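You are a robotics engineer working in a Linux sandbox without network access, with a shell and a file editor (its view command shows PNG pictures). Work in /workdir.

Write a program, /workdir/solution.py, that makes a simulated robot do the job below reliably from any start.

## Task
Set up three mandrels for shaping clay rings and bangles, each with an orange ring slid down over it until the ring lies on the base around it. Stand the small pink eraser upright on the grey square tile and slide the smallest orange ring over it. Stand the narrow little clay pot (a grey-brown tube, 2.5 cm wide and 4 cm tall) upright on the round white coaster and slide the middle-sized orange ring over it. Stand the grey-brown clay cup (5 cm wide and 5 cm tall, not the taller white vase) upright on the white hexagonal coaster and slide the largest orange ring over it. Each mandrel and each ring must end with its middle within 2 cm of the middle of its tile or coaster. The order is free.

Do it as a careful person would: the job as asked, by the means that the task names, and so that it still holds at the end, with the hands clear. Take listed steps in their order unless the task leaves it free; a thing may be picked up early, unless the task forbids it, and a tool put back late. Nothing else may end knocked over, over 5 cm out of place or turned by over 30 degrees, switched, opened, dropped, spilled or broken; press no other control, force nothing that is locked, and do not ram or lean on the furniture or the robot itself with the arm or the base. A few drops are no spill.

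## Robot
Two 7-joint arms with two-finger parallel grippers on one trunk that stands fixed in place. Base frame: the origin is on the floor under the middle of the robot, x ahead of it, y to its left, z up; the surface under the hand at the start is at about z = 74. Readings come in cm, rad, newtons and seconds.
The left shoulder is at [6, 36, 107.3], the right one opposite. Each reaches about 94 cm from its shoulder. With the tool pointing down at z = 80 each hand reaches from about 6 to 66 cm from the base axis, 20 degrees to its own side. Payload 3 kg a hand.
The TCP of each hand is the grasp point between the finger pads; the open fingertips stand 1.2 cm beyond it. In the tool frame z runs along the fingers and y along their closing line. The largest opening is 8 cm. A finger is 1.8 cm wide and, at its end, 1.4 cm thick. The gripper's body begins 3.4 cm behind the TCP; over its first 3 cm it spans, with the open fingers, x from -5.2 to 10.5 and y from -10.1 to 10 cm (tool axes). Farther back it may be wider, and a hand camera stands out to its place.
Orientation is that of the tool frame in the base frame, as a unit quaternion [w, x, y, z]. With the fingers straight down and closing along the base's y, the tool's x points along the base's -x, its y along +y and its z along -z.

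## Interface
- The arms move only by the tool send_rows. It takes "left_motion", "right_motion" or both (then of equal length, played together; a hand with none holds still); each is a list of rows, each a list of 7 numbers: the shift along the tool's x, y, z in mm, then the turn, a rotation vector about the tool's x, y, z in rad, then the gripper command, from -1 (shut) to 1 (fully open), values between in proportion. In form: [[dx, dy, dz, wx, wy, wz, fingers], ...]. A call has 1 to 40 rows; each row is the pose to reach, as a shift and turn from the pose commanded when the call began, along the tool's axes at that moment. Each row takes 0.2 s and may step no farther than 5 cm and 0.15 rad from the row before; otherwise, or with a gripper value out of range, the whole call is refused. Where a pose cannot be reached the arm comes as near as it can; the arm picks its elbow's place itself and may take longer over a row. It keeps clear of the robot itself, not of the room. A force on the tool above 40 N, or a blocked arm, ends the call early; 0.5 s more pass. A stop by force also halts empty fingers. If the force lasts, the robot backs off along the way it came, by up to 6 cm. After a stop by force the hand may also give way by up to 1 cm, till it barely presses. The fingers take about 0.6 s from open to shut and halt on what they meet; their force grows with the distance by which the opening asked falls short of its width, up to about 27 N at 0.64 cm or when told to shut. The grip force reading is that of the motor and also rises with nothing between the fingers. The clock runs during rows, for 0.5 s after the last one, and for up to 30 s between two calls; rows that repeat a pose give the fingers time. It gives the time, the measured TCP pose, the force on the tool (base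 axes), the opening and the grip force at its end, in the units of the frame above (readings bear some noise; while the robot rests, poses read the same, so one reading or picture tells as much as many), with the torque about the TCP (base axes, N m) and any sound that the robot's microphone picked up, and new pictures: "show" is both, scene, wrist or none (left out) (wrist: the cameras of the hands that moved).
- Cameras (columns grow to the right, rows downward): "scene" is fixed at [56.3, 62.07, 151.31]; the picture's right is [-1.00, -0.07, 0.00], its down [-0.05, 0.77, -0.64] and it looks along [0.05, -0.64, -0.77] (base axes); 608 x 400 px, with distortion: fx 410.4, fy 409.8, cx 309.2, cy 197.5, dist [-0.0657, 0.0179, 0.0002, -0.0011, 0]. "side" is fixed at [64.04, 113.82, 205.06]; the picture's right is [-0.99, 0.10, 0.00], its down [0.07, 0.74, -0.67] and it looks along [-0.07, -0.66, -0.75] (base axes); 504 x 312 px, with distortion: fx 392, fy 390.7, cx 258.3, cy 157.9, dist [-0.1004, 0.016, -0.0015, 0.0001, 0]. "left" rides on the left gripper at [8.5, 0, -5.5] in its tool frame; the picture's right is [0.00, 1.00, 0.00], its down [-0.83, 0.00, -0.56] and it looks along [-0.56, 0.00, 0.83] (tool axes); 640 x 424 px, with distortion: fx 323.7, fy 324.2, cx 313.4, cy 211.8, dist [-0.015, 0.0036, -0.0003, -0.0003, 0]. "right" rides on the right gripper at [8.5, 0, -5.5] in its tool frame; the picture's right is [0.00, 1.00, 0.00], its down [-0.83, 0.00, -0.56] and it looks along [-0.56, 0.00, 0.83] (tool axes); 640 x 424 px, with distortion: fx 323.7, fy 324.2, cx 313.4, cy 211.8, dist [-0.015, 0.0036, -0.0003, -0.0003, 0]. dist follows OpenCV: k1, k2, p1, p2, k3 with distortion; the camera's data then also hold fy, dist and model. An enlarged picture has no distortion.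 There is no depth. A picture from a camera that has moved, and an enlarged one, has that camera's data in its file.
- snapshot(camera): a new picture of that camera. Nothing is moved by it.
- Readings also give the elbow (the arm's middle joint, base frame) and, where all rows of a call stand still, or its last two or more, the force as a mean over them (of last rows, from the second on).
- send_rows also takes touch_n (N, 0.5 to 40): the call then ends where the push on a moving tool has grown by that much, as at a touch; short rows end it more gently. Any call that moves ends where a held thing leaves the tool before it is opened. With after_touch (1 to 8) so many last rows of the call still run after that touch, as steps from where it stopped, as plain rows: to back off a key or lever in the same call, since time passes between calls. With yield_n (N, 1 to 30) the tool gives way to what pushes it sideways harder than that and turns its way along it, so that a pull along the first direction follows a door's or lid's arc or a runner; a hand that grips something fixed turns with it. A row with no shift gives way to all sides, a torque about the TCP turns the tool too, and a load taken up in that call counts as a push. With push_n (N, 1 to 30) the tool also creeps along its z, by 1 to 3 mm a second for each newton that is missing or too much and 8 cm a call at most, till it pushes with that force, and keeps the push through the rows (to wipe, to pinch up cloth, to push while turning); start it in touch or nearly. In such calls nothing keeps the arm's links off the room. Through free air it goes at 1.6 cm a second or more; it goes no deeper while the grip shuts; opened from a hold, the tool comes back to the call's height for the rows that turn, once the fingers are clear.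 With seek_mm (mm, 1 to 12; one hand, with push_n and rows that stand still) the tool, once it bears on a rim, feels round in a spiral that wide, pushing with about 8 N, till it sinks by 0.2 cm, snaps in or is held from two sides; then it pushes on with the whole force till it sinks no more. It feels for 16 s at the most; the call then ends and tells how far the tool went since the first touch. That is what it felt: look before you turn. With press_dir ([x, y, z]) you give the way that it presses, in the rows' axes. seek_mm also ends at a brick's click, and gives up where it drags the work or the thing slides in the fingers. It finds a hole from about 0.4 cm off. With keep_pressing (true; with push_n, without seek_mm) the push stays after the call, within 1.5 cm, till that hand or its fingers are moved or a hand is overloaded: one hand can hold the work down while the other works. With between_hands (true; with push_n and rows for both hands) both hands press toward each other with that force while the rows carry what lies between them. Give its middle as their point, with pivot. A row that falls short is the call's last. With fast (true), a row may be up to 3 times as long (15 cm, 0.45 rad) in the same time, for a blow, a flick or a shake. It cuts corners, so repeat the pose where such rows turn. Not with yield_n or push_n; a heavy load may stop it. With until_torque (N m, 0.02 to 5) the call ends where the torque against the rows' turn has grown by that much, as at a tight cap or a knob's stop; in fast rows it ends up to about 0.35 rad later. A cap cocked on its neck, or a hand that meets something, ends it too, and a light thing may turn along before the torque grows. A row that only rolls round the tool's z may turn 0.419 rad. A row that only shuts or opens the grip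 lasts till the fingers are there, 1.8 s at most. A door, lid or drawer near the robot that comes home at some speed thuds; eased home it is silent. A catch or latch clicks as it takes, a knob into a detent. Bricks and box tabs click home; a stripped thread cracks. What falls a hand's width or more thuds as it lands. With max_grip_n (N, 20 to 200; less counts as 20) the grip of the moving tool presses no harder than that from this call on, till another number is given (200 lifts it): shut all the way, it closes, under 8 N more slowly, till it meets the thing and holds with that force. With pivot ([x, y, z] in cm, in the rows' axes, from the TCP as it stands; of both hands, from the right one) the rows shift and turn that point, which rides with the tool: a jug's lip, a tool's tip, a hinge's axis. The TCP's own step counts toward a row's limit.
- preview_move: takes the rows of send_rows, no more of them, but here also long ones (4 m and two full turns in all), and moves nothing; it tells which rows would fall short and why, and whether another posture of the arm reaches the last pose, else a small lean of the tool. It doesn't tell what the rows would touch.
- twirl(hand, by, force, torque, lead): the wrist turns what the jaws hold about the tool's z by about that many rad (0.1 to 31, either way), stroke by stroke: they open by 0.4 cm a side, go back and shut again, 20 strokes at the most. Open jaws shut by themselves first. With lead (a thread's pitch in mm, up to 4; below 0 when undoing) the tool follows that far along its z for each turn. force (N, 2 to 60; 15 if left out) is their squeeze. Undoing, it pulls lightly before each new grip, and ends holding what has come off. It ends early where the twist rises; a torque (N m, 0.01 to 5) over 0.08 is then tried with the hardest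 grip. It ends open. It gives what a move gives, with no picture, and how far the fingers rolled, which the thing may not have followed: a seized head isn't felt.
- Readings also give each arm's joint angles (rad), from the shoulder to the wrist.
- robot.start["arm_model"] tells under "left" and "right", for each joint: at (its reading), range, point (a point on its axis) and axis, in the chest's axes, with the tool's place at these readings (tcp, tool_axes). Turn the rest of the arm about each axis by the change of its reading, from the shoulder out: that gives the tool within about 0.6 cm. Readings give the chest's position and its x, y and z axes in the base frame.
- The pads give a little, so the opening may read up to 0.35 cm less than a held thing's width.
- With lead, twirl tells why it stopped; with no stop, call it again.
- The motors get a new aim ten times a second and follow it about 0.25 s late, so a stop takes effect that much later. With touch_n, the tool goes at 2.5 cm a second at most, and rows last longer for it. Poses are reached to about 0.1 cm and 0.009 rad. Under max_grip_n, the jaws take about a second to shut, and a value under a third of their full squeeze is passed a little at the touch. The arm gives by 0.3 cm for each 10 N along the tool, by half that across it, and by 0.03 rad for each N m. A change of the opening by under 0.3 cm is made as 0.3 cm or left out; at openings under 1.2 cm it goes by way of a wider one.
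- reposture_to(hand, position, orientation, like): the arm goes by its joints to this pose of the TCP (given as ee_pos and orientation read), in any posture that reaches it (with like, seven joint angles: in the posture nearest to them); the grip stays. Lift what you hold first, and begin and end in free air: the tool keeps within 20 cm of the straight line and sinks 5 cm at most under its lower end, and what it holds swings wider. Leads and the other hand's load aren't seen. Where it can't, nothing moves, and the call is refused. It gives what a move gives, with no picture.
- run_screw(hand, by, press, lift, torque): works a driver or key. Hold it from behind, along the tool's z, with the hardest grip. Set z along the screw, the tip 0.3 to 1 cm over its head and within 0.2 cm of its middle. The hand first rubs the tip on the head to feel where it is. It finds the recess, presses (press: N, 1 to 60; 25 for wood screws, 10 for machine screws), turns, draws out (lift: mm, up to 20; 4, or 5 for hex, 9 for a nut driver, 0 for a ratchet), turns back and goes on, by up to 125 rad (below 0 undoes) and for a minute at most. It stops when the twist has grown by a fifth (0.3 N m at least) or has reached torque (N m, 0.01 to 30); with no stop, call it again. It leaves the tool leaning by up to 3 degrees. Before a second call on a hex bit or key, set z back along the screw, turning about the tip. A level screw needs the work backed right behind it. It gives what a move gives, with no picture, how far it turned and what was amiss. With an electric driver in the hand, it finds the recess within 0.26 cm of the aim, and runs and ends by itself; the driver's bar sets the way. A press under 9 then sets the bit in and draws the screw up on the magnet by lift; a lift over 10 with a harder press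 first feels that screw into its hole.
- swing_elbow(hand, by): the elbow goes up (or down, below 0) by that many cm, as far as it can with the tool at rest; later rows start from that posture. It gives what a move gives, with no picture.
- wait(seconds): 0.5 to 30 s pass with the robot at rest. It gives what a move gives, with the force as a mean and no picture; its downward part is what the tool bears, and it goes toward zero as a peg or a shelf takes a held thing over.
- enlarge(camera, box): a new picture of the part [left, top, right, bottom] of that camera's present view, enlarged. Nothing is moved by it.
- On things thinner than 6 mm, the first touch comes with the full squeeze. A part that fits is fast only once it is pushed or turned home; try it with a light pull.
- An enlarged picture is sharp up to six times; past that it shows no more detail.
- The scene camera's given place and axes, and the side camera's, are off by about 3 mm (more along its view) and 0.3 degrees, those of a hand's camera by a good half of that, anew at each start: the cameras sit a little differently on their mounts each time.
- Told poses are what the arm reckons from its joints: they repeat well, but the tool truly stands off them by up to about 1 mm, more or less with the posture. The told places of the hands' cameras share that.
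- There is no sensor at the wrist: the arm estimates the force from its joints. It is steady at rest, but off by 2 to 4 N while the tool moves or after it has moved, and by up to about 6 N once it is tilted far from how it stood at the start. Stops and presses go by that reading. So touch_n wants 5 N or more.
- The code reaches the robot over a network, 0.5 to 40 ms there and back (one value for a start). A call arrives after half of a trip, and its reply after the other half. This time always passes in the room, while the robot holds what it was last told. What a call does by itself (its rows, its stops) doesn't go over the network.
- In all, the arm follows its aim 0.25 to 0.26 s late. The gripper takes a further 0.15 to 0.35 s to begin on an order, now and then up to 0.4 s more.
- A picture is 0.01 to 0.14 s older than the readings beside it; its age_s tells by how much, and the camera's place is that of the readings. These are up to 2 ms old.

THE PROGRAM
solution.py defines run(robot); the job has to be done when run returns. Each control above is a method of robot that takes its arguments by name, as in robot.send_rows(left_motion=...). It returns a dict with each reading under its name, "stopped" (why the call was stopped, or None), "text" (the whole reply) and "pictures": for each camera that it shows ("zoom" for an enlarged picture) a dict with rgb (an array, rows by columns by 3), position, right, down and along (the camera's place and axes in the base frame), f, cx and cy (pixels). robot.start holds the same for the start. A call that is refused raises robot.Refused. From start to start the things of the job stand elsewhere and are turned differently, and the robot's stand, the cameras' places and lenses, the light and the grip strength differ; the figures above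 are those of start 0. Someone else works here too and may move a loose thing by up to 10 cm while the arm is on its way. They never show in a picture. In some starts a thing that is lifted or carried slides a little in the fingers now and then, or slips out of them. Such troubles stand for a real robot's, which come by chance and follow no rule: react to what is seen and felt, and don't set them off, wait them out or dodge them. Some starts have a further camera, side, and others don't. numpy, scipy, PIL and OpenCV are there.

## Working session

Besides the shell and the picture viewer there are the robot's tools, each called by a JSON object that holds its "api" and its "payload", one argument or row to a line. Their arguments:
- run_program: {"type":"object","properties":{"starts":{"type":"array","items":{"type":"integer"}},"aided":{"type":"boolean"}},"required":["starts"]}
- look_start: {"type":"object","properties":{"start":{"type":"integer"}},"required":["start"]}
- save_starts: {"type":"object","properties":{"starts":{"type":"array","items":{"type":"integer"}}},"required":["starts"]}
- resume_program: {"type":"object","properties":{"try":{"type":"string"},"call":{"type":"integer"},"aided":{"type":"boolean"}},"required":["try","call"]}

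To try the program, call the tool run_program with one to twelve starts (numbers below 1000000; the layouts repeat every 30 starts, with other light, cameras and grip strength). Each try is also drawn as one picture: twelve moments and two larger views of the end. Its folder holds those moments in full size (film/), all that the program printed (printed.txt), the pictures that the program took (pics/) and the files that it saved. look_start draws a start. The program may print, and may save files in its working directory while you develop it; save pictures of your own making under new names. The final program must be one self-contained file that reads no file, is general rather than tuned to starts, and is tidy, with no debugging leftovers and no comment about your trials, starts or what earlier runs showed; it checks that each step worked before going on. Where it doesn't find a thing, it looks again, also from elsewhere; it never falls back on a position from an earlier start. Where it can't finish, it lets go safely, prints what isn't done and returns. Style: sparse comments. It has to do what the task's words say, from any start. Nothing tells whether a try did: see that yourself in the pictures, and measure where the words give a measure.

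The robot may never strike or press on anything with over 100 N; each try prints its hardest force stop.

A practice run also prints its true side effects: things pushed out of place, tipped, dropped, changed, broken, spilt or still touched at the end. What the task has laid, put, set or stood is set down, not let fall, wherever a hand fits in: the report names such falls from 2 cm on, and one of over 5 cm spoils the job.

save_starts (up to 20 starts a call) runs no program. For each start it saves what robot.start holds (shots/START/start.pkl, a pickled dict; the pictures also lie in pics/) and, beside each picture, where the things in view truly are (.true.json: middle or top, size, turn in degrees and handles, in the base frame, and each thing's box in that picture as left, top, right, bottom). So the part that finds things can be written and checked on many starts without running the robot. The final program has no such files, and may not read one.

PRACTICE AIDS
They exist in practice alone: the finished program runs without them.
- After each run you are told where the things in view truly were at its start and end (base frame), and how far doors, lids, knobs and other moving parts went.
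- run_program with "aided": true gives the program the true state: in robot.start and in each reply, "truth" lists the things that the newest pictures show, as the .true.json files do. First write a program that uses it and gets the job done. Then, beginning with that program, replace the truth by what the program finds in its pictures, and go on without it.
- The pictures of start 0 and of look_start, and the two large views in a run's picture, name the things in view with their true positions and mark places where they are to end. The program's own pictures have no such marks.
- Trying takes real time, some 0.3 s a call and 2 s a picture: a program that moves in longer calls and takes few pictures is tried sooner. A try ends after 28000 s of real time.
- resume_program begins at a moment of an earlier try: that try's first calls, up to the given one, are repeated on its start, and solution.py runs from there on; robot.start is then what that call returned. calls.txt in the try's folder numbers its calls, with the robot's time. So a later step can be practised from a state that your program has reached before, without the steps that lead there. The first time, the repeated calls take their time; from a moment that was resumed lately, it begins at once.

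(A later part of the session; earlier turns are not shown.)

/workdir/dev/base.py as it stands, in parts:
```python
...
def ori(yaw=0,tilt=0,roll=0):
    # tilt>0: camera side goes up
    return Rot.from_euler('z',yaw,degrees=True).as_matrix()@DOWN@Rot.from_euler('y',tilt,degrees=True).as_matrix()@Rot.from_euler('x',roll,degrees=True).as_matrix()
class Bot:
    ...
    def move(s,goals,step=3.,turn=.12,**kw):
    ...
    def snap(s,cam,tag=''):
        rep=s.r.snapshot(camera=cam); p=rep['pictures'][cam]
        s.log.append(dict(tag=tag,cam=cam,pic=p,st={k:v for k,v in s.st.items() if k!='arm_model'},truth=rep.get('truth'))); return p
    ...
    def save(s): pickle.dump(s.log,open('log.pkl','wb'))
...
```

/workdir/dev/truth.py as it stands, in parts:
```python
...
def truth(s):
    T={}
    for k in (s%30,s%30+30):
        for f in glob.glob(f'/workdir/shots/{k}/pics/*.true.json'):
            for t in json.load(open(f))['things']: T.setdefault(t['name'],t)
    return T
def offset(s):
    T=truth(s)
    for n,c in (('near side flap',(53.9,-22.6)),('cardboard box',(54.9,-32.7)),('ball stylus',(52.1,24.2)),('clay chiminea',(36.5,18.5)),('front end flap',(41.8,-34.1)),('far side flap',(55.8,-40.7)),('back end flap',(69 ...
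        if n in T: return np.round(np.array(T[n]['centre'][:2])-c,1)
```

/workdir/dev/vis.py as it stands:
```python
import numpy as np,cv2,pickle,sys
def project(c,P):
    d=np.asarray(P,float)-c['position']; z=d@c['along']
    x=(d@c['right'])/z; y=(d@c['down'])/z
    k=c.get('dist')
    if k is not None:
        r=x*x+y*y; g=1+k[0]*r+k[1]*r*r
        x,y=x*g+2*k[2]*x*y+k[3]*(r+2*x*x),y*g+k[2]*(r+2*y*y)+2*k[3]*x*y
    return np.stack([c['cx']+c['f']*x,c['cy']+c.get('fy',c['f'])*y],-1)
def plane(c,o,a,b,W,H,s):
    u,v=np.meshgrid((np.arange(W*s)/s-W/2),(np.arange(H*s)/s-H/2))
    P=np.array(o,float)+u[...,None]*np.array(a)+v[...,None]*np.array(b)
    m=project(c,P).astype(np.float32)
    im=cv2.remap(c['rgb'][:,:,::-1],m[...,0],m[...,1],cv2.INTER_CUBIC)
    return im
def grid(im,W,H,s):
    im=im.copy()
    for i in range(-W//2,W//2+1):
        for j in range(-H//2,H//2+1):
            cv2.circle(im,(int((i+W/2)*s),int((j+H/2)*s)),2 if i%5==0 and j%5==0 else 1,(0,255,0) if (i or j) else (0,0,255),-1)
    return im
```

```bash
cd /workdir; cat > dev/edge.py <<'E'
import sys; sys.path.insert(0,'dev')
from vis import *; from truth import *
from scipy import ndimage as ni
def far_edge(cams):
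    xs=np.arange(45,110,.2); ys=np.arange(-40,50,.25)
    X,Y=np.meshgrid(xs,ys,indexing='ij')
    P=np.stack([X,Y,X*0+74],-1)
    G=[];O=[]
    for c in cams:
        m=project(c,P).astype(np.float32)
        H,W=c['rgb'].shape[:2]
        ok=(m[...,0]>2)&(m[...,0]<W-3)&(m[...,1]>2)&(m[...,1]<H-3)
        ok&=~((m[...,1]>285)&(abs(m[...,0]-320)>95))
        im=np.log(cv2.remap(c['rgb'].astype(np.float32),m[...,0],m[...,1],cv2.INTER_LINEAR)+12)
        im=cv2.GaussianBlur(im,(0,0),sigmaX=6,sigmaY=.8)
        g=np.pad(im[4:]-im[:-4],((2,2),(0,0),(0,0)))
        ok=ni.binary_erosion(ok,iterations=4)
        G.append(g);O.append(ok)
    G=np.concatenate(G,1);O=np.concatenate(O,1)
    red=G[...,0]-G[...,2]
    n=O.sum(1)+60
    return xs,(np.clip(-red,-.06,.06)*O).sum(1)/n,(np.clip(-G.mean(-1),-.25,.25)*O).sum(1)/n
from scipy.signal import find_peaks
for s in range(40):
    d=pickle.load(open(f'shots/{s}/start.pkl','rb'))
    xs,a,b=far_edge([d['pictures']['left'],d['pictures']['right']])
    out=[]
    for q in (a,b,a*4+b):
        k,_=find_peaks(q,distance=8); k=k[np.argsort(-q[k])][:2]
        out.append([(round(float(xs[i]-70-offset(s)[0]),1),round(float(q[i]),3)) for i in k])
    print(s,out)
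E
python3 dev/edge.py
```

```text
0 [[(-0.4, 0.034), (-18.8, 0.014)], [(-21.6, 0.044), (-28.4, 0.043)], [(-0.4, 0.129), (-21.8, 0.081)]]
1 [[(-0.2, 0.037), (-22.2, 0.022)], [(-0.2, 0.129), (-22.2, 0.063)], [(-0.2, 0.277), (-22.2, 0.152)]]
2 [[(-0.4, 0.045), (-20.8, 0.017)], [(-0.4, 0.072), (-7.4, 0.048)], [(-0.4, 0.251), (-21.2, 0.089)]]
3 [[(0.2, 0.04), (21.4, 0.014)], [(-0.2, 0.159), (-8.0, 0.046)], [(0.0, 0.31), (-7.4, 0.061)]]
4 [[(-0.4, 0.039), (-31.8, 0.02)], [(-21.2, 0.064), (-25.2, 0.046)], [(-0.4, 0.187), (-21.0, 0.11)]]
5 [[(-0.2, 0.043), (-22.2, 0.017)], [(-0.4, 0.086), (-22.4, 0.055)], [(-0.4, 0.253), (-22.2, 0.117)]]
6 [[(-0.4, 0.039), (-26.4, 0.018)], [(-8.6, 0.06), (-21.2, 0.053)], [(-0.2, 0.187), (-21.6, 0.095)]]
7 [[(0.0, 0.021), (-32.2, 0.014)], [(-7.6, 0.054), (-21.2, 0.05)], [(-21.2, 0.093), (-7.6, 0.068)]]
8 [[(0.0, 0.036), (-22.2, 0.018)], [(-0.2, 0.121), (-22.4, 0.076)], [(-0.2, 0.261), (-22.2, 0.143)]]
9 [[(-0.2, 0.041), (-22.2, 0.015)], [(-25.4, 0.085), (-0.4, 0.075)], [(-0.4, 0.237), (-22.2, 0.108)]]
10 [[(0.0, 0.037), (-20.4, 0.018)], [(-0.4, 0.151), (-7.4, 0.075)], [(-0.2, 0.291), (-20.4, 0.123)]]
11 [[(-0.4, 0.042), (-2.2, 0.013)], [(-0.4, 0.146), (-8.0, 0.061)], [(-0.4, 0.314), (-7.4, 0.082)]]
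12 [[(0.0, 0.029), (16.2, 0.007)], [(-0.2, 0.165), (-8.4, 0.059)], [(-0.2, 0.267), (-14.0, 0.064)]]
13 [[(-0.6, 0.034), (-6.6, 0.016)], [(-0.6, 0.068), (-21.4, 0.061)], [(-0.6, 0.205), (-21.2, 0.1)]]
14 [[(-0.6, 0.043), (-19.0, 0.011)], [(-0.4, 0.082), (-21.8, 0.05)], [(-0.4, 0.254), (-22.0, 0.094)]]
15 [[(-0.2, 0.032), (32.0, 0.014)], [(-0.4, 0.099), (-7.4, 0.072)], [(-0.4, 0.222), (-7.0, 0.085)]]
16 [[(0.2, 0.045), (-17.4, 0.01)], [(-0.2, 0.144), (-7.4, 0.05)], [(0.0, 0.305), (-7.6, 0.031)]]
17 [[(0.0, 0.035), (-21.6, 0.017)], [(-25.4, 0.074), (-7.8, 0.065)], [(-0.2, 0.19), (-21.6, 0.104)]]
18 [[(-0.4, 0.031), (-19.8, 0.012)], [(0.2, 0.066), (-7.2, 0.055)], [(-0.4, 0.182), (-22.0, 0.085)]]
19 [[(-0.2, 0.039), (-22.2, 0.022)], [(-0.4, 0.083), (-8.2, 0.078)], [(-0.2, 0.237), (-22.4, 0.148)]]
20 [[(-0.4, 0.029), (-6.0, 0.015)], [(-0.4, 0.069), (-7.4, 0.063)], [(-0.4, 0.186), (-22.2, 0.102)]]
21 [[(0.2, 0.031), (2.0, 0.022)], [(-0.4, 0.131), (-8.2, 0.068)], [(-0.2, 0.185), (-20.2, 0.1)]]
22 [[(-0.2, 0.04), (-19.8, 0.013)], [(-0.4, 0.107), (-7.6, 0.07)], [(-0.4, 0.264), (-7.0, 0.082)]]
23 [[(0.0, 0.038), (-18.8, 0.018)], [(-0.2, 0.131), (-21.2, 0.043)], [(-0.2, 0.275), (-18.8, 0.063)]]
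24 [[(-0.2, 0.042), (-19.0, 0.011)], [(-0.2, 0.166), (-8.0, 0.078)], [(-0.2, 0.333), (-18.8, 0.056)]]
25 [[(-0.2, 0.033), (-19.6, 0.015)], [(-7.2, 0.062), (-22.2, 0.041)], [(-0.2, 0.171), (-22.2, 0.067)]]
26 [[(-0.2, 0.035), (5.0, 0.009)], [(-0.2, 0.1), (-3.8, 0.052)], [(-0.2, 0.24), (-7.6, 0.015)]]
27 [[(0.0, 0.036), (-22.2, 0.024)], [(-22.4, 0.081), (-0.2, 0.062)], [(-0.2, 0.203), (-22.4, 0.175)]]
28 [[(-0.4, 0.044), (-22.0, 0.015)], [(-0.6, 0.068), (-23.0, 0.047)], [(-0.6, 0.241), (-22.4, 0.095)]]
29 [[(-0.2, 0.037), (-22.0, 0.015)], [(0.0, 0.151), (-22.0, 0.059)], [(0.0, 0.297), (-22.0, 0.12)]]
30 [[(-0.6, 0.043), (-24.4, 0.016)], [(-21.2, 0.058), (-8.0, 0.051)], [(-0.6, 0.203), (-22.8, 0.085)]]
31 [[(0.2, 0.037), (-20.2, 0.019)], [(-0.2, 0.144), (-8.0, 0.056)], [(0.0, 0.281), (-20.2, 0.114)]]
32 [[(-0.2, 0.044), (-19.0, 0.009)], [(-0.2, 0.065), (-3.6, 0.05)], [(-0.2, 0.24), (-21.2, 0.066)]]
33 [[(-0.2, 0.041), (-22.2, 0.02)], [(-0.2, 0.092), (-22.2, 0.064)], [(-0.2, 0.257), (-22.2, 0.142)]]
34 [[(-0.2, 0.03), (-30.0, 0.019)], [(-0.4, 0.08), (-7.4, 0.062)], [(-0.4, 0.198), (-30.0, 0.096)]]
35 [[(-0.6, 0.042), (-19.2, 0.009)], [(-0.8, 0.103), (-8.6, 0.044)], [(-0.6, 0.263), (-7.6, 0.045)]]
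36 [[(-0.2, 0.037), (-26.4, 0.015)], [(-6.2, 0.048), (-21.4, 0.044)], [(-0.2, 0.172), (-21.6, 0.072)]]
37 [[(-0.4, 0.03), (-21.2, 0.013)], [(-0.6, 0.07), (-25.4, 0.059)], [(-0.6, 0.185), (-21.2, 0.103)]]
38 [[(0.0, 0.041), (-19.8, 0.016)], [(-0.2, 0.098), (-7.0, 0.059)], [(-0.2, 0.26), (-19.8, 0.07)]]
39 [[(-0.2, 0.04), (-20.0, 0.013)], [(-0.2, 0.071), (-28.8, 0.065)], [(-0.2, 0.232), (-28.6, 0.082)]]
```

```bash
cd /workdir; cat dev/base.py > solution.py; cat >> solution.py <<'E'
import sys; sys.path.insert(0,'/workdir/dev')
def run(robot):
    import truth, re
    s=int(re.findall(r'start(\d+)',os.getcwd())[0])
    E=70+truth.offset(s)[0]
    t0=time.time()
    b=Bot(robot)
    for c,p in robot.start['pictures'].items(): b.log.append(dict(tag='start',cam=c,pic=p,st={k:v for k,v in b.st.items() if k not in('pictures',)}))
    for x,tl,ys in [(E-17,20,[(32,-8),(19,-20),(6,-32)]),(E-29,34,[(6,-32),(19,-20),(32,-8)])]:
        for yl,yr in ys:
            b.move({'left':([x,yl,104],ori(0,tl)),'right':([x,yr,104],ori(0,tl))},step=4.5,turn=.14)
            b.snap('left','top');b.snap('right','top')
    b.save()
    print('T',t0,time.time()-t0)
E
```

```text
(no output)
```

{"api": "run_program", "payload": {
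  "starts": [0,4,5,7,8,9,12,13,16,25,26,29]
}}

```text
start 0: the program ran to its end; ended at 9 s after 18 calls; force stops 0; side effects: none; picture: runs/005_start0/film.png
truly, at the start (base frame, cm): pink eraser middle [46.2, -6.1, 75.2], turned 74.0 degrees; damp clay tile middle [68.6, -2.8, 74.3], turned -110.0 degrees; small shaping ring middle [71.0, 15.0, 75.0], turned -90.0 degrees; tall clay pot middle [47.8, 15.5, 76.1], turned 77.0 degrees; round clay coaster middle [58.0, 5.5, 74.3], turned -90.0 degrees; medium shaping ring middle [71.4, 21.8, 75.0], turned -52.0 degrees; damp clay cup middle [55.1, -11.2, 76.5], turned -104.0 degrees; hexagonal clay coaster middle [69.2, 7.9, 74.3], turned -1.0 degrees; large shaping ring middle [69.0, 32.0, 75.0], turned -90.0 degrees; near side flap middle [58.9, -17.6, 87.1], turned to 78.0 degrees (shut -90.0, open 78.0); front end flap middle [46.8, -29.1, 89.2], turned to 22.0 degrees (shut -90.0, open 22.0); far side flap middle [60.8, -35.7, 89.4], turned to 26.0 degrees (shut -90.0, open 26.0); cardboard box middle [59.9, -27.7, 80.2], turned -84.0 degrees; back end flap middle [74.2, -26.1, 88.3], turned to 48.0 degrees (shut -90.0, open 48.0); clay pack middle [52.8, -28.5, 77.4], turned -85.0 degrees; clay pack middle [61.1, -27.5, 77.4], turned -83.0 degrees
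truly, at the end (base frame, cm): pink eraser middle [46.2, -6.1, 75.2], turned 74.0 degrees; damp clay tile middle [68.6, -2.8, 74.3], turned -110.0 degrees; small shaping ring middle [71.0, 15.0, 75.0], turned -90.0 degrees; tall clay pot middle [47.8, 15.5, 76.1], turned 77.0 degrees; round clay coaster middle [58.0, 5.5, 74.3], turned -90.0 degrees; medium shaping ring middle [71.4, 21.8, 75.0], turned -52.0 degrees; damp clay cup middle [55.1, -11.2, 76.5], turned -104.0 degrees; hexagonal clay coaster middle [69.2, 7.9, 74.3], turned -1.0 degrees; large shaping ring middle [69.0, 32.0, 75.0], turned -90.0 degrees; near side flap middle [58.9, -17.6, 87.1], turned to 78.0 degrees (shut -90.0, open 78.0); front end flap middle [46.8, -29.1, 89.2], turned to 22.0 degrees (shut -90.0, open 22.0); clay chiminea middle [41.5, 23.5, 79.2], turned -106.0 degrees; round sponge middle [37.1, -14.7, 76.6]; green clay shaper middle [41.1, -10.9, 74.5], turned -4.0 degrees; yellow slip cup middle [43.5, -17.1, 75.6], turned -90.0 degrees; emery cloth middle [44.1, 40.0, 74.3], its own corners [[39.1, 42.6, 75.5], [34.7, 35.4, 74.4], [55.8, 38.7, 74.5], [52.4, 43.4, 74.0]], 100% lying open
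truly, parts that move: near side flap turns from -90 (shut) to 78 (open) degrees: 78 at the start, 78 to 78 on the way, 78 at the end; front end flap turns from -90 (shut) to 22 (open) degrees: 22 at the start, 22 to 22 on the way, 22 at the end; far side flap turns from -90 (shut) to 26 (open) degrees: 26 at the start, 26 to 26 on the way, 26 at the end; back end flap turns from -90 (shut) to 48 (open) degrees: 48 at the start, 48 to 48 on the way, 48 at the end
move left [ 58.  32. 104.] err [-0.03 -0.01 -0.03] 0.26 None F [0.9, -1.0, -0.2] w 8.02 0.0 [0.026, 0.159, 0.042, 1.901, 0.023, 1.431, 0.066]
move right [ 58.  -8. 104.] err [-0.11  0.    0.  ] 0.17 None F [1.1, 0.4, 0.3] w 8.02 0.0 [0.314, 0.349, 0.152, 1.644, 0.105, 1.466, 0.435]
move left [ 58.  19. 104.] err [-0.03  0.01 -0.04] 0.33 None F [-0.5, 0.0, -0.2] w 8.02 0.1 [0.154, 0.23, 0.141, 1.808, 0.065, 1.443, 0.274]
move right [ 58. -20. 104.] err [0.06 0.03 0.08] 0.35 None F [0.3, -0.8, 1.8] w 8.02 0.0 [0.194, 0.222, 0.079, 1.817, 0.079, 1.442, 0.255]
move left [ 58.   6. 104.] err [0.07 0.   0.01] 0.39 None F [-1.9, -0.8, -0.2] w 8.02 0.0 [0.288, 0.387, 0.218, 1.593, 0.087, 1.478, 0.487]
move right [ 58. -32. 104.] err [ 0.11  0.04 -0.06] 0.46 None F [0.9, -0.2, 1.3] w 8.02 0.0 [0.079, 0.164, -0.009, 1.895, 0.024, 1.431, 0.052]
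move left [ 46.   6. 104.] err [-0.04  0.07 -0.06] 0.33 None F [0.6, -0.1, -1.3] w 8.02 0.1 [0.281, 0.201, 0.262, 1.88, 0.244, 1.581, 0.487]
move right [ 46. -32. 104.] err [-0.04 -0.03  0.03] 0.33 None F [0.1, 0.2, 0.3] w 8.02 0.1 [0.08, -0.031, -0.003, 2.152, 0.042, 1.607, 0.07]
move left [ 46.  19. 104.] err [0.09 0.   0.07] 0.32 None F [0.0, -0.3, -0.3] w 8.02 0.1 [0.159, 0.051, 0.162, 2.056, 0.168, 1.607, 0.278]
move right [ 46. -20. 104.] err [ 0.04  0.06 -0.03] 0.32 None F [-0.3, -1.5, 0.8] w 8.02 0.0 [0.19, 0.042, 0.11, 2.07, 0.166, 1.607, 0.26]
move left [ 46.  32. 104.] err [-0.03 -0.02  0.04] 0.41 None F [-0.9, 0.4, 1.6] w 8.02 0.1 [0.037, -0.026, 0.042, 2.147, 0.04, 1.616, 0.066]
move right [ 46.  -8. 104.] err [ 0.03 -0.01 -0.06] 0.26 None F [0.1, -0.4, 0.8] w 8.02 0.2 [0.3, 0.175, 0.208, 1.908, 0.241, 1.588, 0.457]
T 1798289555.6250892 30.448362827301025

start 4: the program ran to its end; ended at 9 s after 18 calls; force stops 0; side effects: none; picture: runs/005_start4/film.png
truly, at the start (base frame, cm): pink eraser middle [37.2, -19.8, 75.2], turned 104.0 degrees; damp clay tile middle [70.6, -6.0, 74.3], turned -120.0 degrees; small shaping ring middle [78.2, 16.6, 75.0], turned 166.0 degrees; tall clay pot middle [49.9, 15.1, 76.1], turned 156.0 degrees; round clay coaster middle [63.0, 5.5, 74.3], turned -90.0 degrees; medium shaping ring middle [76.0, 23.0, 75.0], turned -90.0 degrees; damp clay cup middle [41.0, -6.0, 76.6], turned -90.0 degrees; hexagonal clay coaster middle [76.4, 6.3, 74.3], turned 76.0 degrees; large shaping ring middle [74.0, 32.0, 75.0], turned -90.0 degrees; near side flap middle [63.9, -17.6, 87.1], turned to 78.0 degrees (shut -90.0, open 78.0); front end flap middle [51.8, -29.1, 89.2], turned to 22.0 degrees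 (shut -90.0, open 22.0); clay chiminea middle [46.5, 23.5, 79.2], turned -106.0 degrees; emery cloth middle [49.1, 40.0, 74.3], its own corners [[44.1, 42.6, 75.5], [39.7, 35.4, 74.4], [60.8, 38.7, 74.5], [57.4, 43.4, 74.0]], 100% lying open; sanding sponge middle [39.3, 32.3, 75.3]; far side flap middle [65.8, -35.7, 89.4], turned to 26.0 degrees (shut -90.0, open 26.0); ball stylus middle [62.1, 29.2, 74.5], turned -61.0 degrees
truly, at the end (base frame, cm): pink eraser middle [37.2, -19.8, 75.2], turned 104.0 degrees; damp clay tile middle [70.6, -6.0, 74.3], turned -120.0 degrees; small shaping ring middle [78.2, 16.6, 75.0], turned 166.0 degrees; tall clay pot middle [49.9, 15.1, 76.1], turned 156.0 degrees; round clay coaster middle [63.0, 5.5, 74.3], turned -90.0 degrees; medium shaping ring middle [76.0, 23.0, 75.0], turned -90.0 degrees; damp clay cup middle [41.0, -6.0, 76.6], turned -90.0 degrees; hexagonal clay coaster middle [76.4, 6.3, 74.3], turned 76.0 degrees; large shaping ring middle [74.0, 32.0, 75.0], turned -90.0 degrees; near side flap middle [63.9, -17.6, 87.1], turned to 78.0 degrees (shut -90.0, open 78.0); front end flap middle [51.8, -29.1, 89.2], turned to 22.0 degrees (shut -90.0, open 22.0); clay chiminea middle [46.5, 23.5, 79.2], turned -106.0 degrees; round sponge middle [42.1, -14.7, 76.6]; green clay shaper middle [46.1, -10.8, 74.5], turned -4.0 degrees; yellow slip cup middle [48.5, -17.1, 75.6], turned -90.0 degrees; emery cloth middle [49.1, 40.0, 74.3], its own corners [[44.1, 42.6, 75.5], [39.7, 35.4, 74.4], [60.8, 38.7, 74.5], [57.4, 43.4, 74.0]], 100% lying open
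truly, parts that move: near side flap turns from -90 (shut) to 78 (open) degrees: 78 at the start, 78 to 78 on the way, 78 at the end; front end flap turns from -90 (shut) to 22 (open) degrees: 22 at the start, 22 to 22 on the way, 22 at the end; far side flap turns from -90 (shut) to 26 (open) degrees: 26 at the start, 26 to 26 on the way, 26 at the end; back end flap turns from -90 (shut) to 48 (open) degrees: 48 at the start, 48 to 48 on the way, 48 at the end
move left [ 63.  32. 104.] err [-0.04  0.02  0.02] 0.14 None F [-0.2, -1.6, 0.6] w 8.0 0.0 [0.007, 0.311, 0.063, 1.688, 0.002, 1.491, 0.07]
move right [ 63.  -8. 104.] err [-0.02 -0.01  0.03] 0.14 None F [0.6, 0.1, 0.9] w 8.0 0.1 [0.325, 0.508, 0.115, 1.398, 0.087, 1.555, 0.421]
move left [ 63.  19. 104.] err [ 0.06 -0.11  0.03] 0.23 None F [0.6, -2.2, -0.7] w 8.0 0.0 [0.14, 0.386, 0.143, 1.585, 0.045, 1.511, 0.272]
move right [ 63. -20. 104.] err [ 0.05 -0.07 -0.06] 0.18 None F [-0.3, 0.4, 0.3] w 8.0 0.2 [0.197, 0.372, 0.056, 1.6, 0.068, 1.506, 0.234]
move left [ 63.   6. 104.] err [-0.01  0.15 -0.05] 0.17 None F [1.7, -3.7, 2.4] w 8.0 0.0 [0.286, 0.545, 0.202, 1.349, 0.052, 1.569, 0.469]
move right [ 63. -32. 104.] err [0.03 0.02 0.07] 0.33 None F [0.6, -0.1, -0.1] w 8.0 0.0 [0.079, 0.316, -0.017, 1.679, 0.023, 1.499, 0.052]
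move left [ 51.   6. 104.] err [-0.01 -0.03  0.  ] 0.21 None F [0.8, -4.0, 0.1] w 8.0 0.0 [0.267, 0.34, 0.251, 1.681, 0.202, 1.648, 0.49]
move right [ 51. -32. 104.] err [-0.07  0.1   0.02] 0.31 None F [0.8, -0.5, 0.9] w 8.0 0.0 [0.08, 0.113, -0.01, 1.969, 0.044, 1.646, 0.061]
move left [ 51.  19. 104.] err [ 0.02  0.06 -0.01] 0.27 None F [2.6, -2.5, 0.1] w 8.0 0.1 [0.136, 0.19, 0.164, 1.878, 0.138, 1.648, 0.271]
move right [ 51. -20. 104.] err [ 0.03 -0.03 -0.02] 0.5 None F [0.6, -1.0, 0.0] w 8.0 0.1 [0.188, 0.185, 0.087, 1.881, 0.143, 1.658, 0.255]
move left [ 51.  32. 104.] err [ 0.03 -0.08  0.04] 0.24 None F [0.9, -2.8, 0.3] w 8.0 0.0 [0.014, 0.119, 0.059, 1.963, 0.035, 1.651, 0.063]
move right [ 51.  -8. 104.] err [-0.03  0.09 -0.03] 0.24 None F [-0.3, -1.4, 1.0] w 8.0 0.1 [0.304, 0.309, 0.176, 1.717, 0.209, 1.651, 0.442]
T 1798289668.5731044 25.632842302322388

start 5: the program ran to its end; ended at 9 s after 18 calls; force stops 0; side effects: none; picture: runs/005_start5/film.png
truly, at the start (base frame, cm): pink eraser middle [68.3, -12.7, 75.2], turned 0.0 degrees; damp clay tile middle [57.3, -13.6, 74.3], turned -68.0 degrees; small shaping ring middle [68.3, 10.4, 75.0], turned 162.0 degrees; tall clay pot middle [28.3, 19.8, 76.1], turned -87.0 degrees; round clay coaster middle [53.0, 0.5, 74.3], turned -90.0 degrees; medium shaping ring middle [66.3, 19.4, 75.0], turned 68.0 degrees; damp clay cup middle [31.0, -11.0, 76.6], turned -90.0 degrees; hexagonal clay coaster middle [63.0, 0.0, 74.3], turned -90.0 degrees; large shaping ring middle [64.0, 27.0, 75.0], turned -90.0 degrees; near side flap middle [53.9, -22.6, 87.1], turned to 78.0 degrees (shut -90.0, open 78.0); back end flap middle [69.2, -31.1, 88.3], turned to 48.0 degrees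 (shut -90.0, open 48.0); front end flap middle [41.8, -34.1, 89.2], turned to 22.0 degrees (shut -90.0, open 22.0); clay crumb middle [51.6, -9.7, 74.3], turned -50.0 degrees; clay crumb middle [51.7, -8.8, 74.2], turned -90.0 degrees; packing paper middle [63.7, -34.2, 81.2], its own corners [[63.0, -28.4, 74.4], [61.1, -37.9, 74.4], [61.1, -38.0, 85.9], [63.5, -28.2, 86.8]], 11% lying open; far side flap middle [55.8, -40.7, 89.4], turned to 26.0 degrees (shut -90.0, open 26.0)
truly, at the end (base frame, cm): pink eraser middle [68.3, -12.7, 75.2], turned 0.0 degrees; damp clay tile middle [57.3, -13.6, 74.3], turned -68.0 degrees; small shaping ring middle [68.3, 10.4, 75.0], turned 162.0 degrees; tall clay pot middle [28.3, 19.8, 76.1], turned -87.0 degrees; round clay coaster middle [53.0, 0.5, 74.3], turned -90.0 degrees; medium shaping ring middle [66.3, 19.4, 75.0], turned 68.0 degrees; damp clay cup middle [31.0, -11.0, 76.6], turned -90.0 degrees; hexagonal clay coaster middle [63.0, 0.0, 74.3], turned -90.0 degrees; large shaping ring middle [64.0, 27.0, 75.0], turned -90.0 degrees; near side flap middle [53.9, -22.6, 87.1], turned to 78.0 degrees (shut -90.0, open 78.0); emery cloth middle [39.1, 35.0, 74.3], its own corners [[34.1, 37.6, 75.5], [29.7, 30.4, 74.4], [50.8, 33.7, 74.5], [47.4, 38.4, 74.0]], 100% lying open; front end flap middle [41.8, -34.1, 89.2], turned to 22.0 degrees (shut -90.0, open 22.0); clay chiminea middle [36.5, 18.5, 79.2], turned -106.0 degrees; steel pottery rib middle [42.5, -3.9, 74.1], turned -90.0 degrees; clay coil middle [40.8, -1.0, 74.5], turned -132.0 degrees; miniature clay altar middle [33.3, -2.4, 76.1], turned -90.0 degrees
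truly, parts that move: near side flap turns from -90 (shut) to 78 (open) degrees: 78 at the start, 78 to 78 on the way, 78 at the end; back end flap turns from -90 (shut) to 48 (open) degrees: 48 at the start, 48 to 48 on the way, 48 at the end; front end flap turns from -90 (shut) to 22 (open) degrees: 22 at the start, 22 to 22 on the way, 22 at the end; far side flap turns from -90 (shut) to 26 (open) degrees: 26 at the start, 26 to 26 on the way, 26 at the end
move left [ 53.  32. 104.] err [-0.04  0.04 -0.01] 0.32 None F [0.5, -2.8, 0.3] w 7.99 0.0 [0.024, 0.01, 0.051, 2.093, 0.024, 1.382, 0.068]
move right [ 53.  -8. 104.] err [-0.06  0.05  0.03] 0.34 None F [2.7, -0.5, 1.7] w 7.99 0.1 [0.361, 0.208, 0.133, 1.843, 0.134, 1.4, 0.454]
move left [ 53.  19. 104.] err [ 0.02 -0.02  0.06] 0.3 None F [-1.0, -0.6, 1.4] w 7.99 0.0 [0.147, 0.087, 0.166, 1.998, 0.094, 1.395, 0.278]
move right [ 53. -20. 104.] err [ 0.03 -0.06  0.03] 0.2 None F [2.6, -0.8, 1.4] w 7.99 0.1 [0.244, 0.079, 0.045, 2.009, 0.098, 1.393, 0.257]
move left [ 53.   6. 104.] err [ 0.03 -0.06 -0.04] 0.3 None F [0.1, 0.2, 0.4] w 7.99 0.1 [0.272, 0.248, 0.26, 1.799, 0.117, 1.408, 0.496]
move right [ 53. -32. 104.] err [ 0.07 -0.03 -0.07] 0.2 None F [1.7, -1.3, 0.8] w 7.99 0.0 [0.129, 0.017, -0.056, 2.084, 0.028, 1.391, 0.063]
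move left [ 41.   6. 104.] err [-0.04  0.06  0.02] 0.35 None F [-1.1, -0.8, 2.9] w 7.99 0.1 [0.279, 0.073, 0.298, 2.042, 0.293, 1.538, 0.504]
move right [ 41. -32. 104.] err [-0.01 -0.03  0.02] 0.31 None F [2.7, -1.9, -0.1] w 7.99 0.1 [0.133, -0.178, -0.047, 2.318, 0.044, 1.587, 0.077]
move left [ 41.  19. 104.] err [ 0.03 -0.15  0.02] 0.26 None F [-1.4, -0.8, 0.2] w 7.99 0.1 [0.166, -0.091, 0.185, 2.225, 0.201, 1.573, 0.286]
move right [ 41. -20. 104.] err [-0.01 -0.04 -0.05] 0.39 None F [2.3, -1.2, 0.5] w 7.99 0.0 [0.244, -0.098, 0.084, 2.236, 0.185, 1.578, 0.269]
move left [ 41.  32. 104.] err [-0.01  0.07 -0.05] 0.17 None F [1.0, -2.9, -0.4] w 7.99 0.0 [0.04, -0.175, 0.042, 2.316, 0.052, 1.588, 0.063]
move right [ 41.  -8. 104.] err [-0.01  0.06  0.02] 0.41 None F [1.8, -1.1, 0.3] w 7.99 0.1 [0.349, 0.049, 0.197, 2.07, 0.284, 1.552, 0.459]
T 1798289555.930425 30.934051036834717

start 7: the program ran to its end; ended at 10 s after 18 calls; force stops 0; side effects: none; picture: runs/005_start7/film.png
truly, at the start (base frame, cm): pink eraser middle [53.5, -33.5, 75.2], turned -33.0 degrees; damp clay tile middle [67.1, -10.3, 74.3], turned -109.0 degrees; small shaping ring middle [81.6, -8.0, 75.0], turned 130.0 degrees; tall clay pot middle [55.8, 14.6, 76.1], turned 96.0 degrees; round clay coaster middle [68.0, 5.5, 74.3], turned -90.0 degrees; medium shaping ring middle [82.4, 16.5, 75.0], turned 87.0 degrees; damp clay cup middle [42.2, -5.6, 76.5], turned -6.0 degrees; hexagonal clay coaster middle [81.4, 0.8, 74.3], turned 173.0 degrees; large shaping ring middle [81.6, 29.6, 75.0], turned -137.0 degrees; front end flap middle [56.8, -29.1, 89.2], turned to 22.0 degrees (shut -90.0, open 22.0); near side flap middle [68.9, -17.6, 87.1], turned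 to 78.0 degrees (shut -90.0, open 78.0); far side flap middle [70.8, -35.7, 89.4], turned to 26.0 degrees (shut -90.0, open 26.0); clay chiminea middle [51.5, 23.5, 79.2], turned -106.0 degrees; steel modelling tool middle [60.6, 18.1, 74.3], turned 91.0 degrees; clay pack middle [62.8, -28.5, 77.4], turned -85.0 degrees; cardboard box middle [69.9, -27.7, 80.2], turned -84.0 degrees
truly, at the end (base frame, cm): pink eraser middle [53.5, -33.5, 75.2], turned -33.0 degrees; damp clay tile middle [67.1, -10.3, 74.3], turned -109.0 degrees; small shaping ring middle [81.6, -8.0, 75.0], turned 130.0 degrees; tall clay pot middle [55.8, 14.6, 76.1], turned 96.0 degrees; round clay coaster middle [68.0, 5.5, 74.3], turned -90.0 degrees; medium shaping ring middle [82.4, 16.5, 75.0], turned 87.0 degrees; damp clay cup middle [42.2, -5.6, 76.5], turned -6.0 degrees; hexagonal clay coaster middle [81.4, 0.8, 74.3], turned 173.0 degrees; large shaping ring middle [81.6, 29.6, 75.0], turned -137.0 degrees; near side flap middle [68.9, -17.6, 87.1], turned to 78.0 degrees (shut -90.0, open 78.0); front end flap middle [56.8, -29.1, 89.2], turned to 22.0 degrees (shut -90.0, open 22.0); clay chiminea middle [51.5, 23.5, 79.2], turned -106.0 degrees; round sponge middle [47.1, -14.7, 76.6]; green clay shaper middle [51.1, -10.9, 74.5], turned -4.0 degrees; yellow slip cup middle [53.5, -17.1, 75.6], turned -90.0 degrees; emery cloth middle [54.1, 40.0, 74.3], its own corners [[49.1, 42.6, 75.5], [44.7, 35.4, 74.4], [65.8, 38.7, 74.5], [62.4, 43.4, 74.0]], 100% lying open
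truly, parts that move: front end flap turns from -90 (shut) to 22 (open) degrees: 22 at the start, 22 to 22 on the way, 22 at the end; near side flap turns from -90 (shut) to 78 (open) degrees: 78 at the start, 78 to 78 on the way, 78 at the end; far side flap turns from -90 (shut) to 26 (open) degrees: 26 at the start, 26 to 26 on the way, 26 at the end; back end flap turns from -90 (shut) to 48 (open) degrees: 48 at the start, 48 to 48 on the way, 48 at the end
move left [ 68.  32. 104.] err [ 0.   -0.03  0.03] 0.17 None F [-2.3, -0.6, 0.1] w 7.99 0.1 [0.047, 0.482, 0.014, 1.429, 0.012, 1.58, 0.061]
move right [ 68.  -8. 104.] err [-0.02 -0.06 -0.01] 0.17 None F [-0.8, 0.6, 0.5] w 7.99 0.0 [0.291, 0.716, 0.15, 1.063, 0.044, 1.688, 0.417]
move left [ 68.  19. 104.] err [-0.04  0.08 -0.01] 0.14 None F [-2.0, 0.2, 1.0] w 7.99 0.1 [0.18, 0.555, 0.08, 1.318, 0.047, 1.607, 0.25]
move right [ 68. -20. 104.] err [0.02 0.07 0.03] 0.23 None F [0.3, -1.0, -1.3] w 7.99 0.0 [0.154, 0.552, 0.103, 1.323, 0.028, 1.609, 0.246]
move left [ 68.   6. 104.] err [-0.06 -0.15 -0.03] 0.17 None F [-0.6, 0.7, 0.1] w 7.99 0.0 [0.333, 0.759, 0.131, 0.986, 0.058, 1.716, 0.442]
move right [ 68. -32. 104.] err [ 0.   -0.07  0.01] 0.18 None F [1.1, -0.2, -1.2] w 7.99 0.0 [0.024, 0.483, 0.042, 1.428, 0.005, 1.58, 0.065]
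move left [ 56.   6. 104.] err [-0.02  0.14  0.08] 0.17 None F [-1.1, 0.4, -0.7] w 7.99 0.0 [0.305, 0.487, 0.18, 1.45, 0.183, 1.738, 0.469]
move right [ 56. -32. 104.] err [-0.07  0.05  0.03] 0.12 None F [-0.5, -1.0, 0.5] w 7.99 0.1 [0.021, 0.265, 0.049, 1.761, 0.028, 1.705, 0.068]
move left [ 56.  19. 104.] err [0.07 0.02 0.02] 0.06 None F [-2.3, 1.0, -0.5] w 7.99 0.1 [0.175, 0.337, 0.106, 1.667, 0.124, 1.71, 0.267]
move right [ 56. -20. 104.] err [-0.01  0.06  0.02] 0.08 None F [-1.3, -0.3, -1.6] w 7.99 0.0 [0.138, 0.33, 0.133, 1.677, 0.112, 1.712, 0.258]
move left [ 56.  32. 104.] err [-0.02 -0.03 -0.04] 0.44 None F [-2.0, -1.3, -0.7] w 7.99 0.1 [0.049, 0.272, 0.017, 1.756, 0.033, 1.712, 0.063]
move right [ 56.  -8. 104.] err [ 0.01 -0.1  -0.04] 0.24 None F [-2.3, -0.6, -1.5] w 7.99 0.1 [0.26, 0.464, 0.202, 1.491, 0.164, 1.733, 0.442]
T 1798289556.47309 34.87415027618408

start 8: the program ran to its end; ended at 9 s after 18 calls; force stops 0; side effects: none; picture: runs/005_start8/film.png
truly, at the start (base frame, cm): pink eraser middle [53.8, -9.3, 75.2], turned 77.0 degrees; damp clay tile middle [61.2, -2.4, 74.3], turned 4.0 degrees; small shaping ring middle [64.6, 17.9, 75.0], turned -116.0 degrees; tall clay pot middle [38.9, 20.4, 76.1], turned 71.0 degrees; round clay coaster middle [53.0, 10.5, 74.3], turned -90.0 degrees; medium shaping ring middle [66.0, 28.0, 75.0], turned -90.0 degrees; damp clay cup middle [31.0, -1.0, 76.6], turned -90.0 degrees; hexagonal clay coaster middle [63.0, 10.0, 74.3], turned -90.0 degrees; large shaping ring middle [64.0, 37.0, 75.0], turned -90.0 degrees; back end flap middle [69.2, -21.0, 88.3], turned to 48.0 degrees (shut -90.0, open 48.0); near side flap middle [53.9, -12.6, 87.1], turned to 78.0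 degrees (shut -90.0, open 78.0); far side flap middle [55.8, -30.7, 89.4], turned to 26.0 degrees (shut -90.0, open 26.0); packing paper middle [63.7, -24.2, 81.2], its own corners [[63.0, -18.4, 74.4], [61.1, -27.9, 74.4], [61.1, -28.0, 85.9], [63.5, -18.2, 86.8]], 11% lying open; cardboard box middle [54.9, -22.7, 80.2], turned -84.0 degrees; clay pack middle [56.1, -22.5, 77.4], turned -83.0 degrees; ball stylus middle [52.1, 34.2, 74.5], turned -61.0 degrees
truly, at the end (base frame, cm): pink eraser middle [53.8, -9.3, 75.2], turned 77.0 degrees; damp clay tile middle [61.2, -2.4, 74.3], turned 4.0 degrees; small shaping ring middle [64.6, 17.9, 75.0], turned -116.0 degrees; tall clay pot middle [38.9, 20.4, 76.1], turned 71.0 degrees; round clay coaster middle [53.0, 10.5, 74.3], turned -90.0 degrees; medium shaping ring middle [66.0, 28.0, 75.0], turned -90.0 degrees; damp clay cup middle [31.0, -1.0, 76.6], turned -90.0 degrees; hexagonal clay coaster middle [63.0, 10.0, 74.3], turned -90.0 degrees; large shaping ring middle [64.0, 37.0, 75.0], turned -90.0 degrees; near side flap middle [53.9, -12.6, 87.1], turned to 78.0 degrees (shut -90.0, open 78.0); front end flap middle [41.8, -24.1, 89.2], turned to 22.0 degrees (shut -90.0, open 22.0); clay chiminea middle [36.5, 28.5, 79.2], turned -106.0 degrees; round sponge middle [32.1, -9.7, 76.6]; yellow slip cup middle [38.5, -12.1, 75.6], turned -90.0 degrees; green clay shaper middle [36.1, -5.8, 74.5], turned -4.0 degrees; far side flap middle [55.8, -30.7, 89.4], turned to 26.0 degrees (shut -90.0, open 26.0)
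truly, parts that move: back end flap turns from -90 (shut) to 48 (open) degrees: 48 at the start, 48 to 48 on the way, 48 at the end; near side flap turns from -90 (shut) to 78 (open) degrees: 78 at the start, 78 to 78 on the way, 78 at the end; far side flap turns from -90 (shut) to 26 (open) degrees: 26 at the start, 26 to 26 on the way, 26 at the end; front end flap turns from -90 (shut) to 22 (open) degrees: 22 at the start, 22 to 22 on the way, 22 at the end
move left [ 53.  32. 104.] err [-0.05 -0.02 -0.03] 0.18 None F [-2.8, 2.0, -1.8] w 8.0 0.2 [0.038, 0.01, 0.037, 2.093, 0.024, 1.384, 0.068]
move right [ 53.  -8. 104.] err [ 0.02 -0.04  0.01] 0.38 None F [0.6, 0.2, 2.3] w 8.0 0.2 [0.305, 0.209, 0.19, 1.843, 0.122, 1.398, 0.454]
move left [ 53.  19. 104.] err [-0.05  0.03  0.01] 0.19 None F [0.1, 1.2, 1.4] w 8.0 0.1 [0.157, 0.084, 0.154, 2.002, 0.096, 1.391, 0.278]
move right [ 53. -20. 104.] err [-0.09  0.06 -0.02] 0.44 None F [0.2, 0.7, 1.8] w 8.0 0.0 [0.192, 0.077, 0.103, 2.012, 0.093, 1.391, 0.271]
move left [ 53.   6. 104.] err [0.09 0.   0.02] 0.27 None F [-1.3, 1.8, -1.1] w 8.0 0.1 [0.283, 0.248, 0.248, 1.798, 0.119, 1.41, 0.494]
move right [ 53. -32. 104.] err [ 0.01 -0.06 -0.02] 0.3 None F [0.3, 0.9, 2.0] w 8.0 0.1 [0.077, 0.014, -0.002, 2.087, 0.026, 1.388, 0.061]
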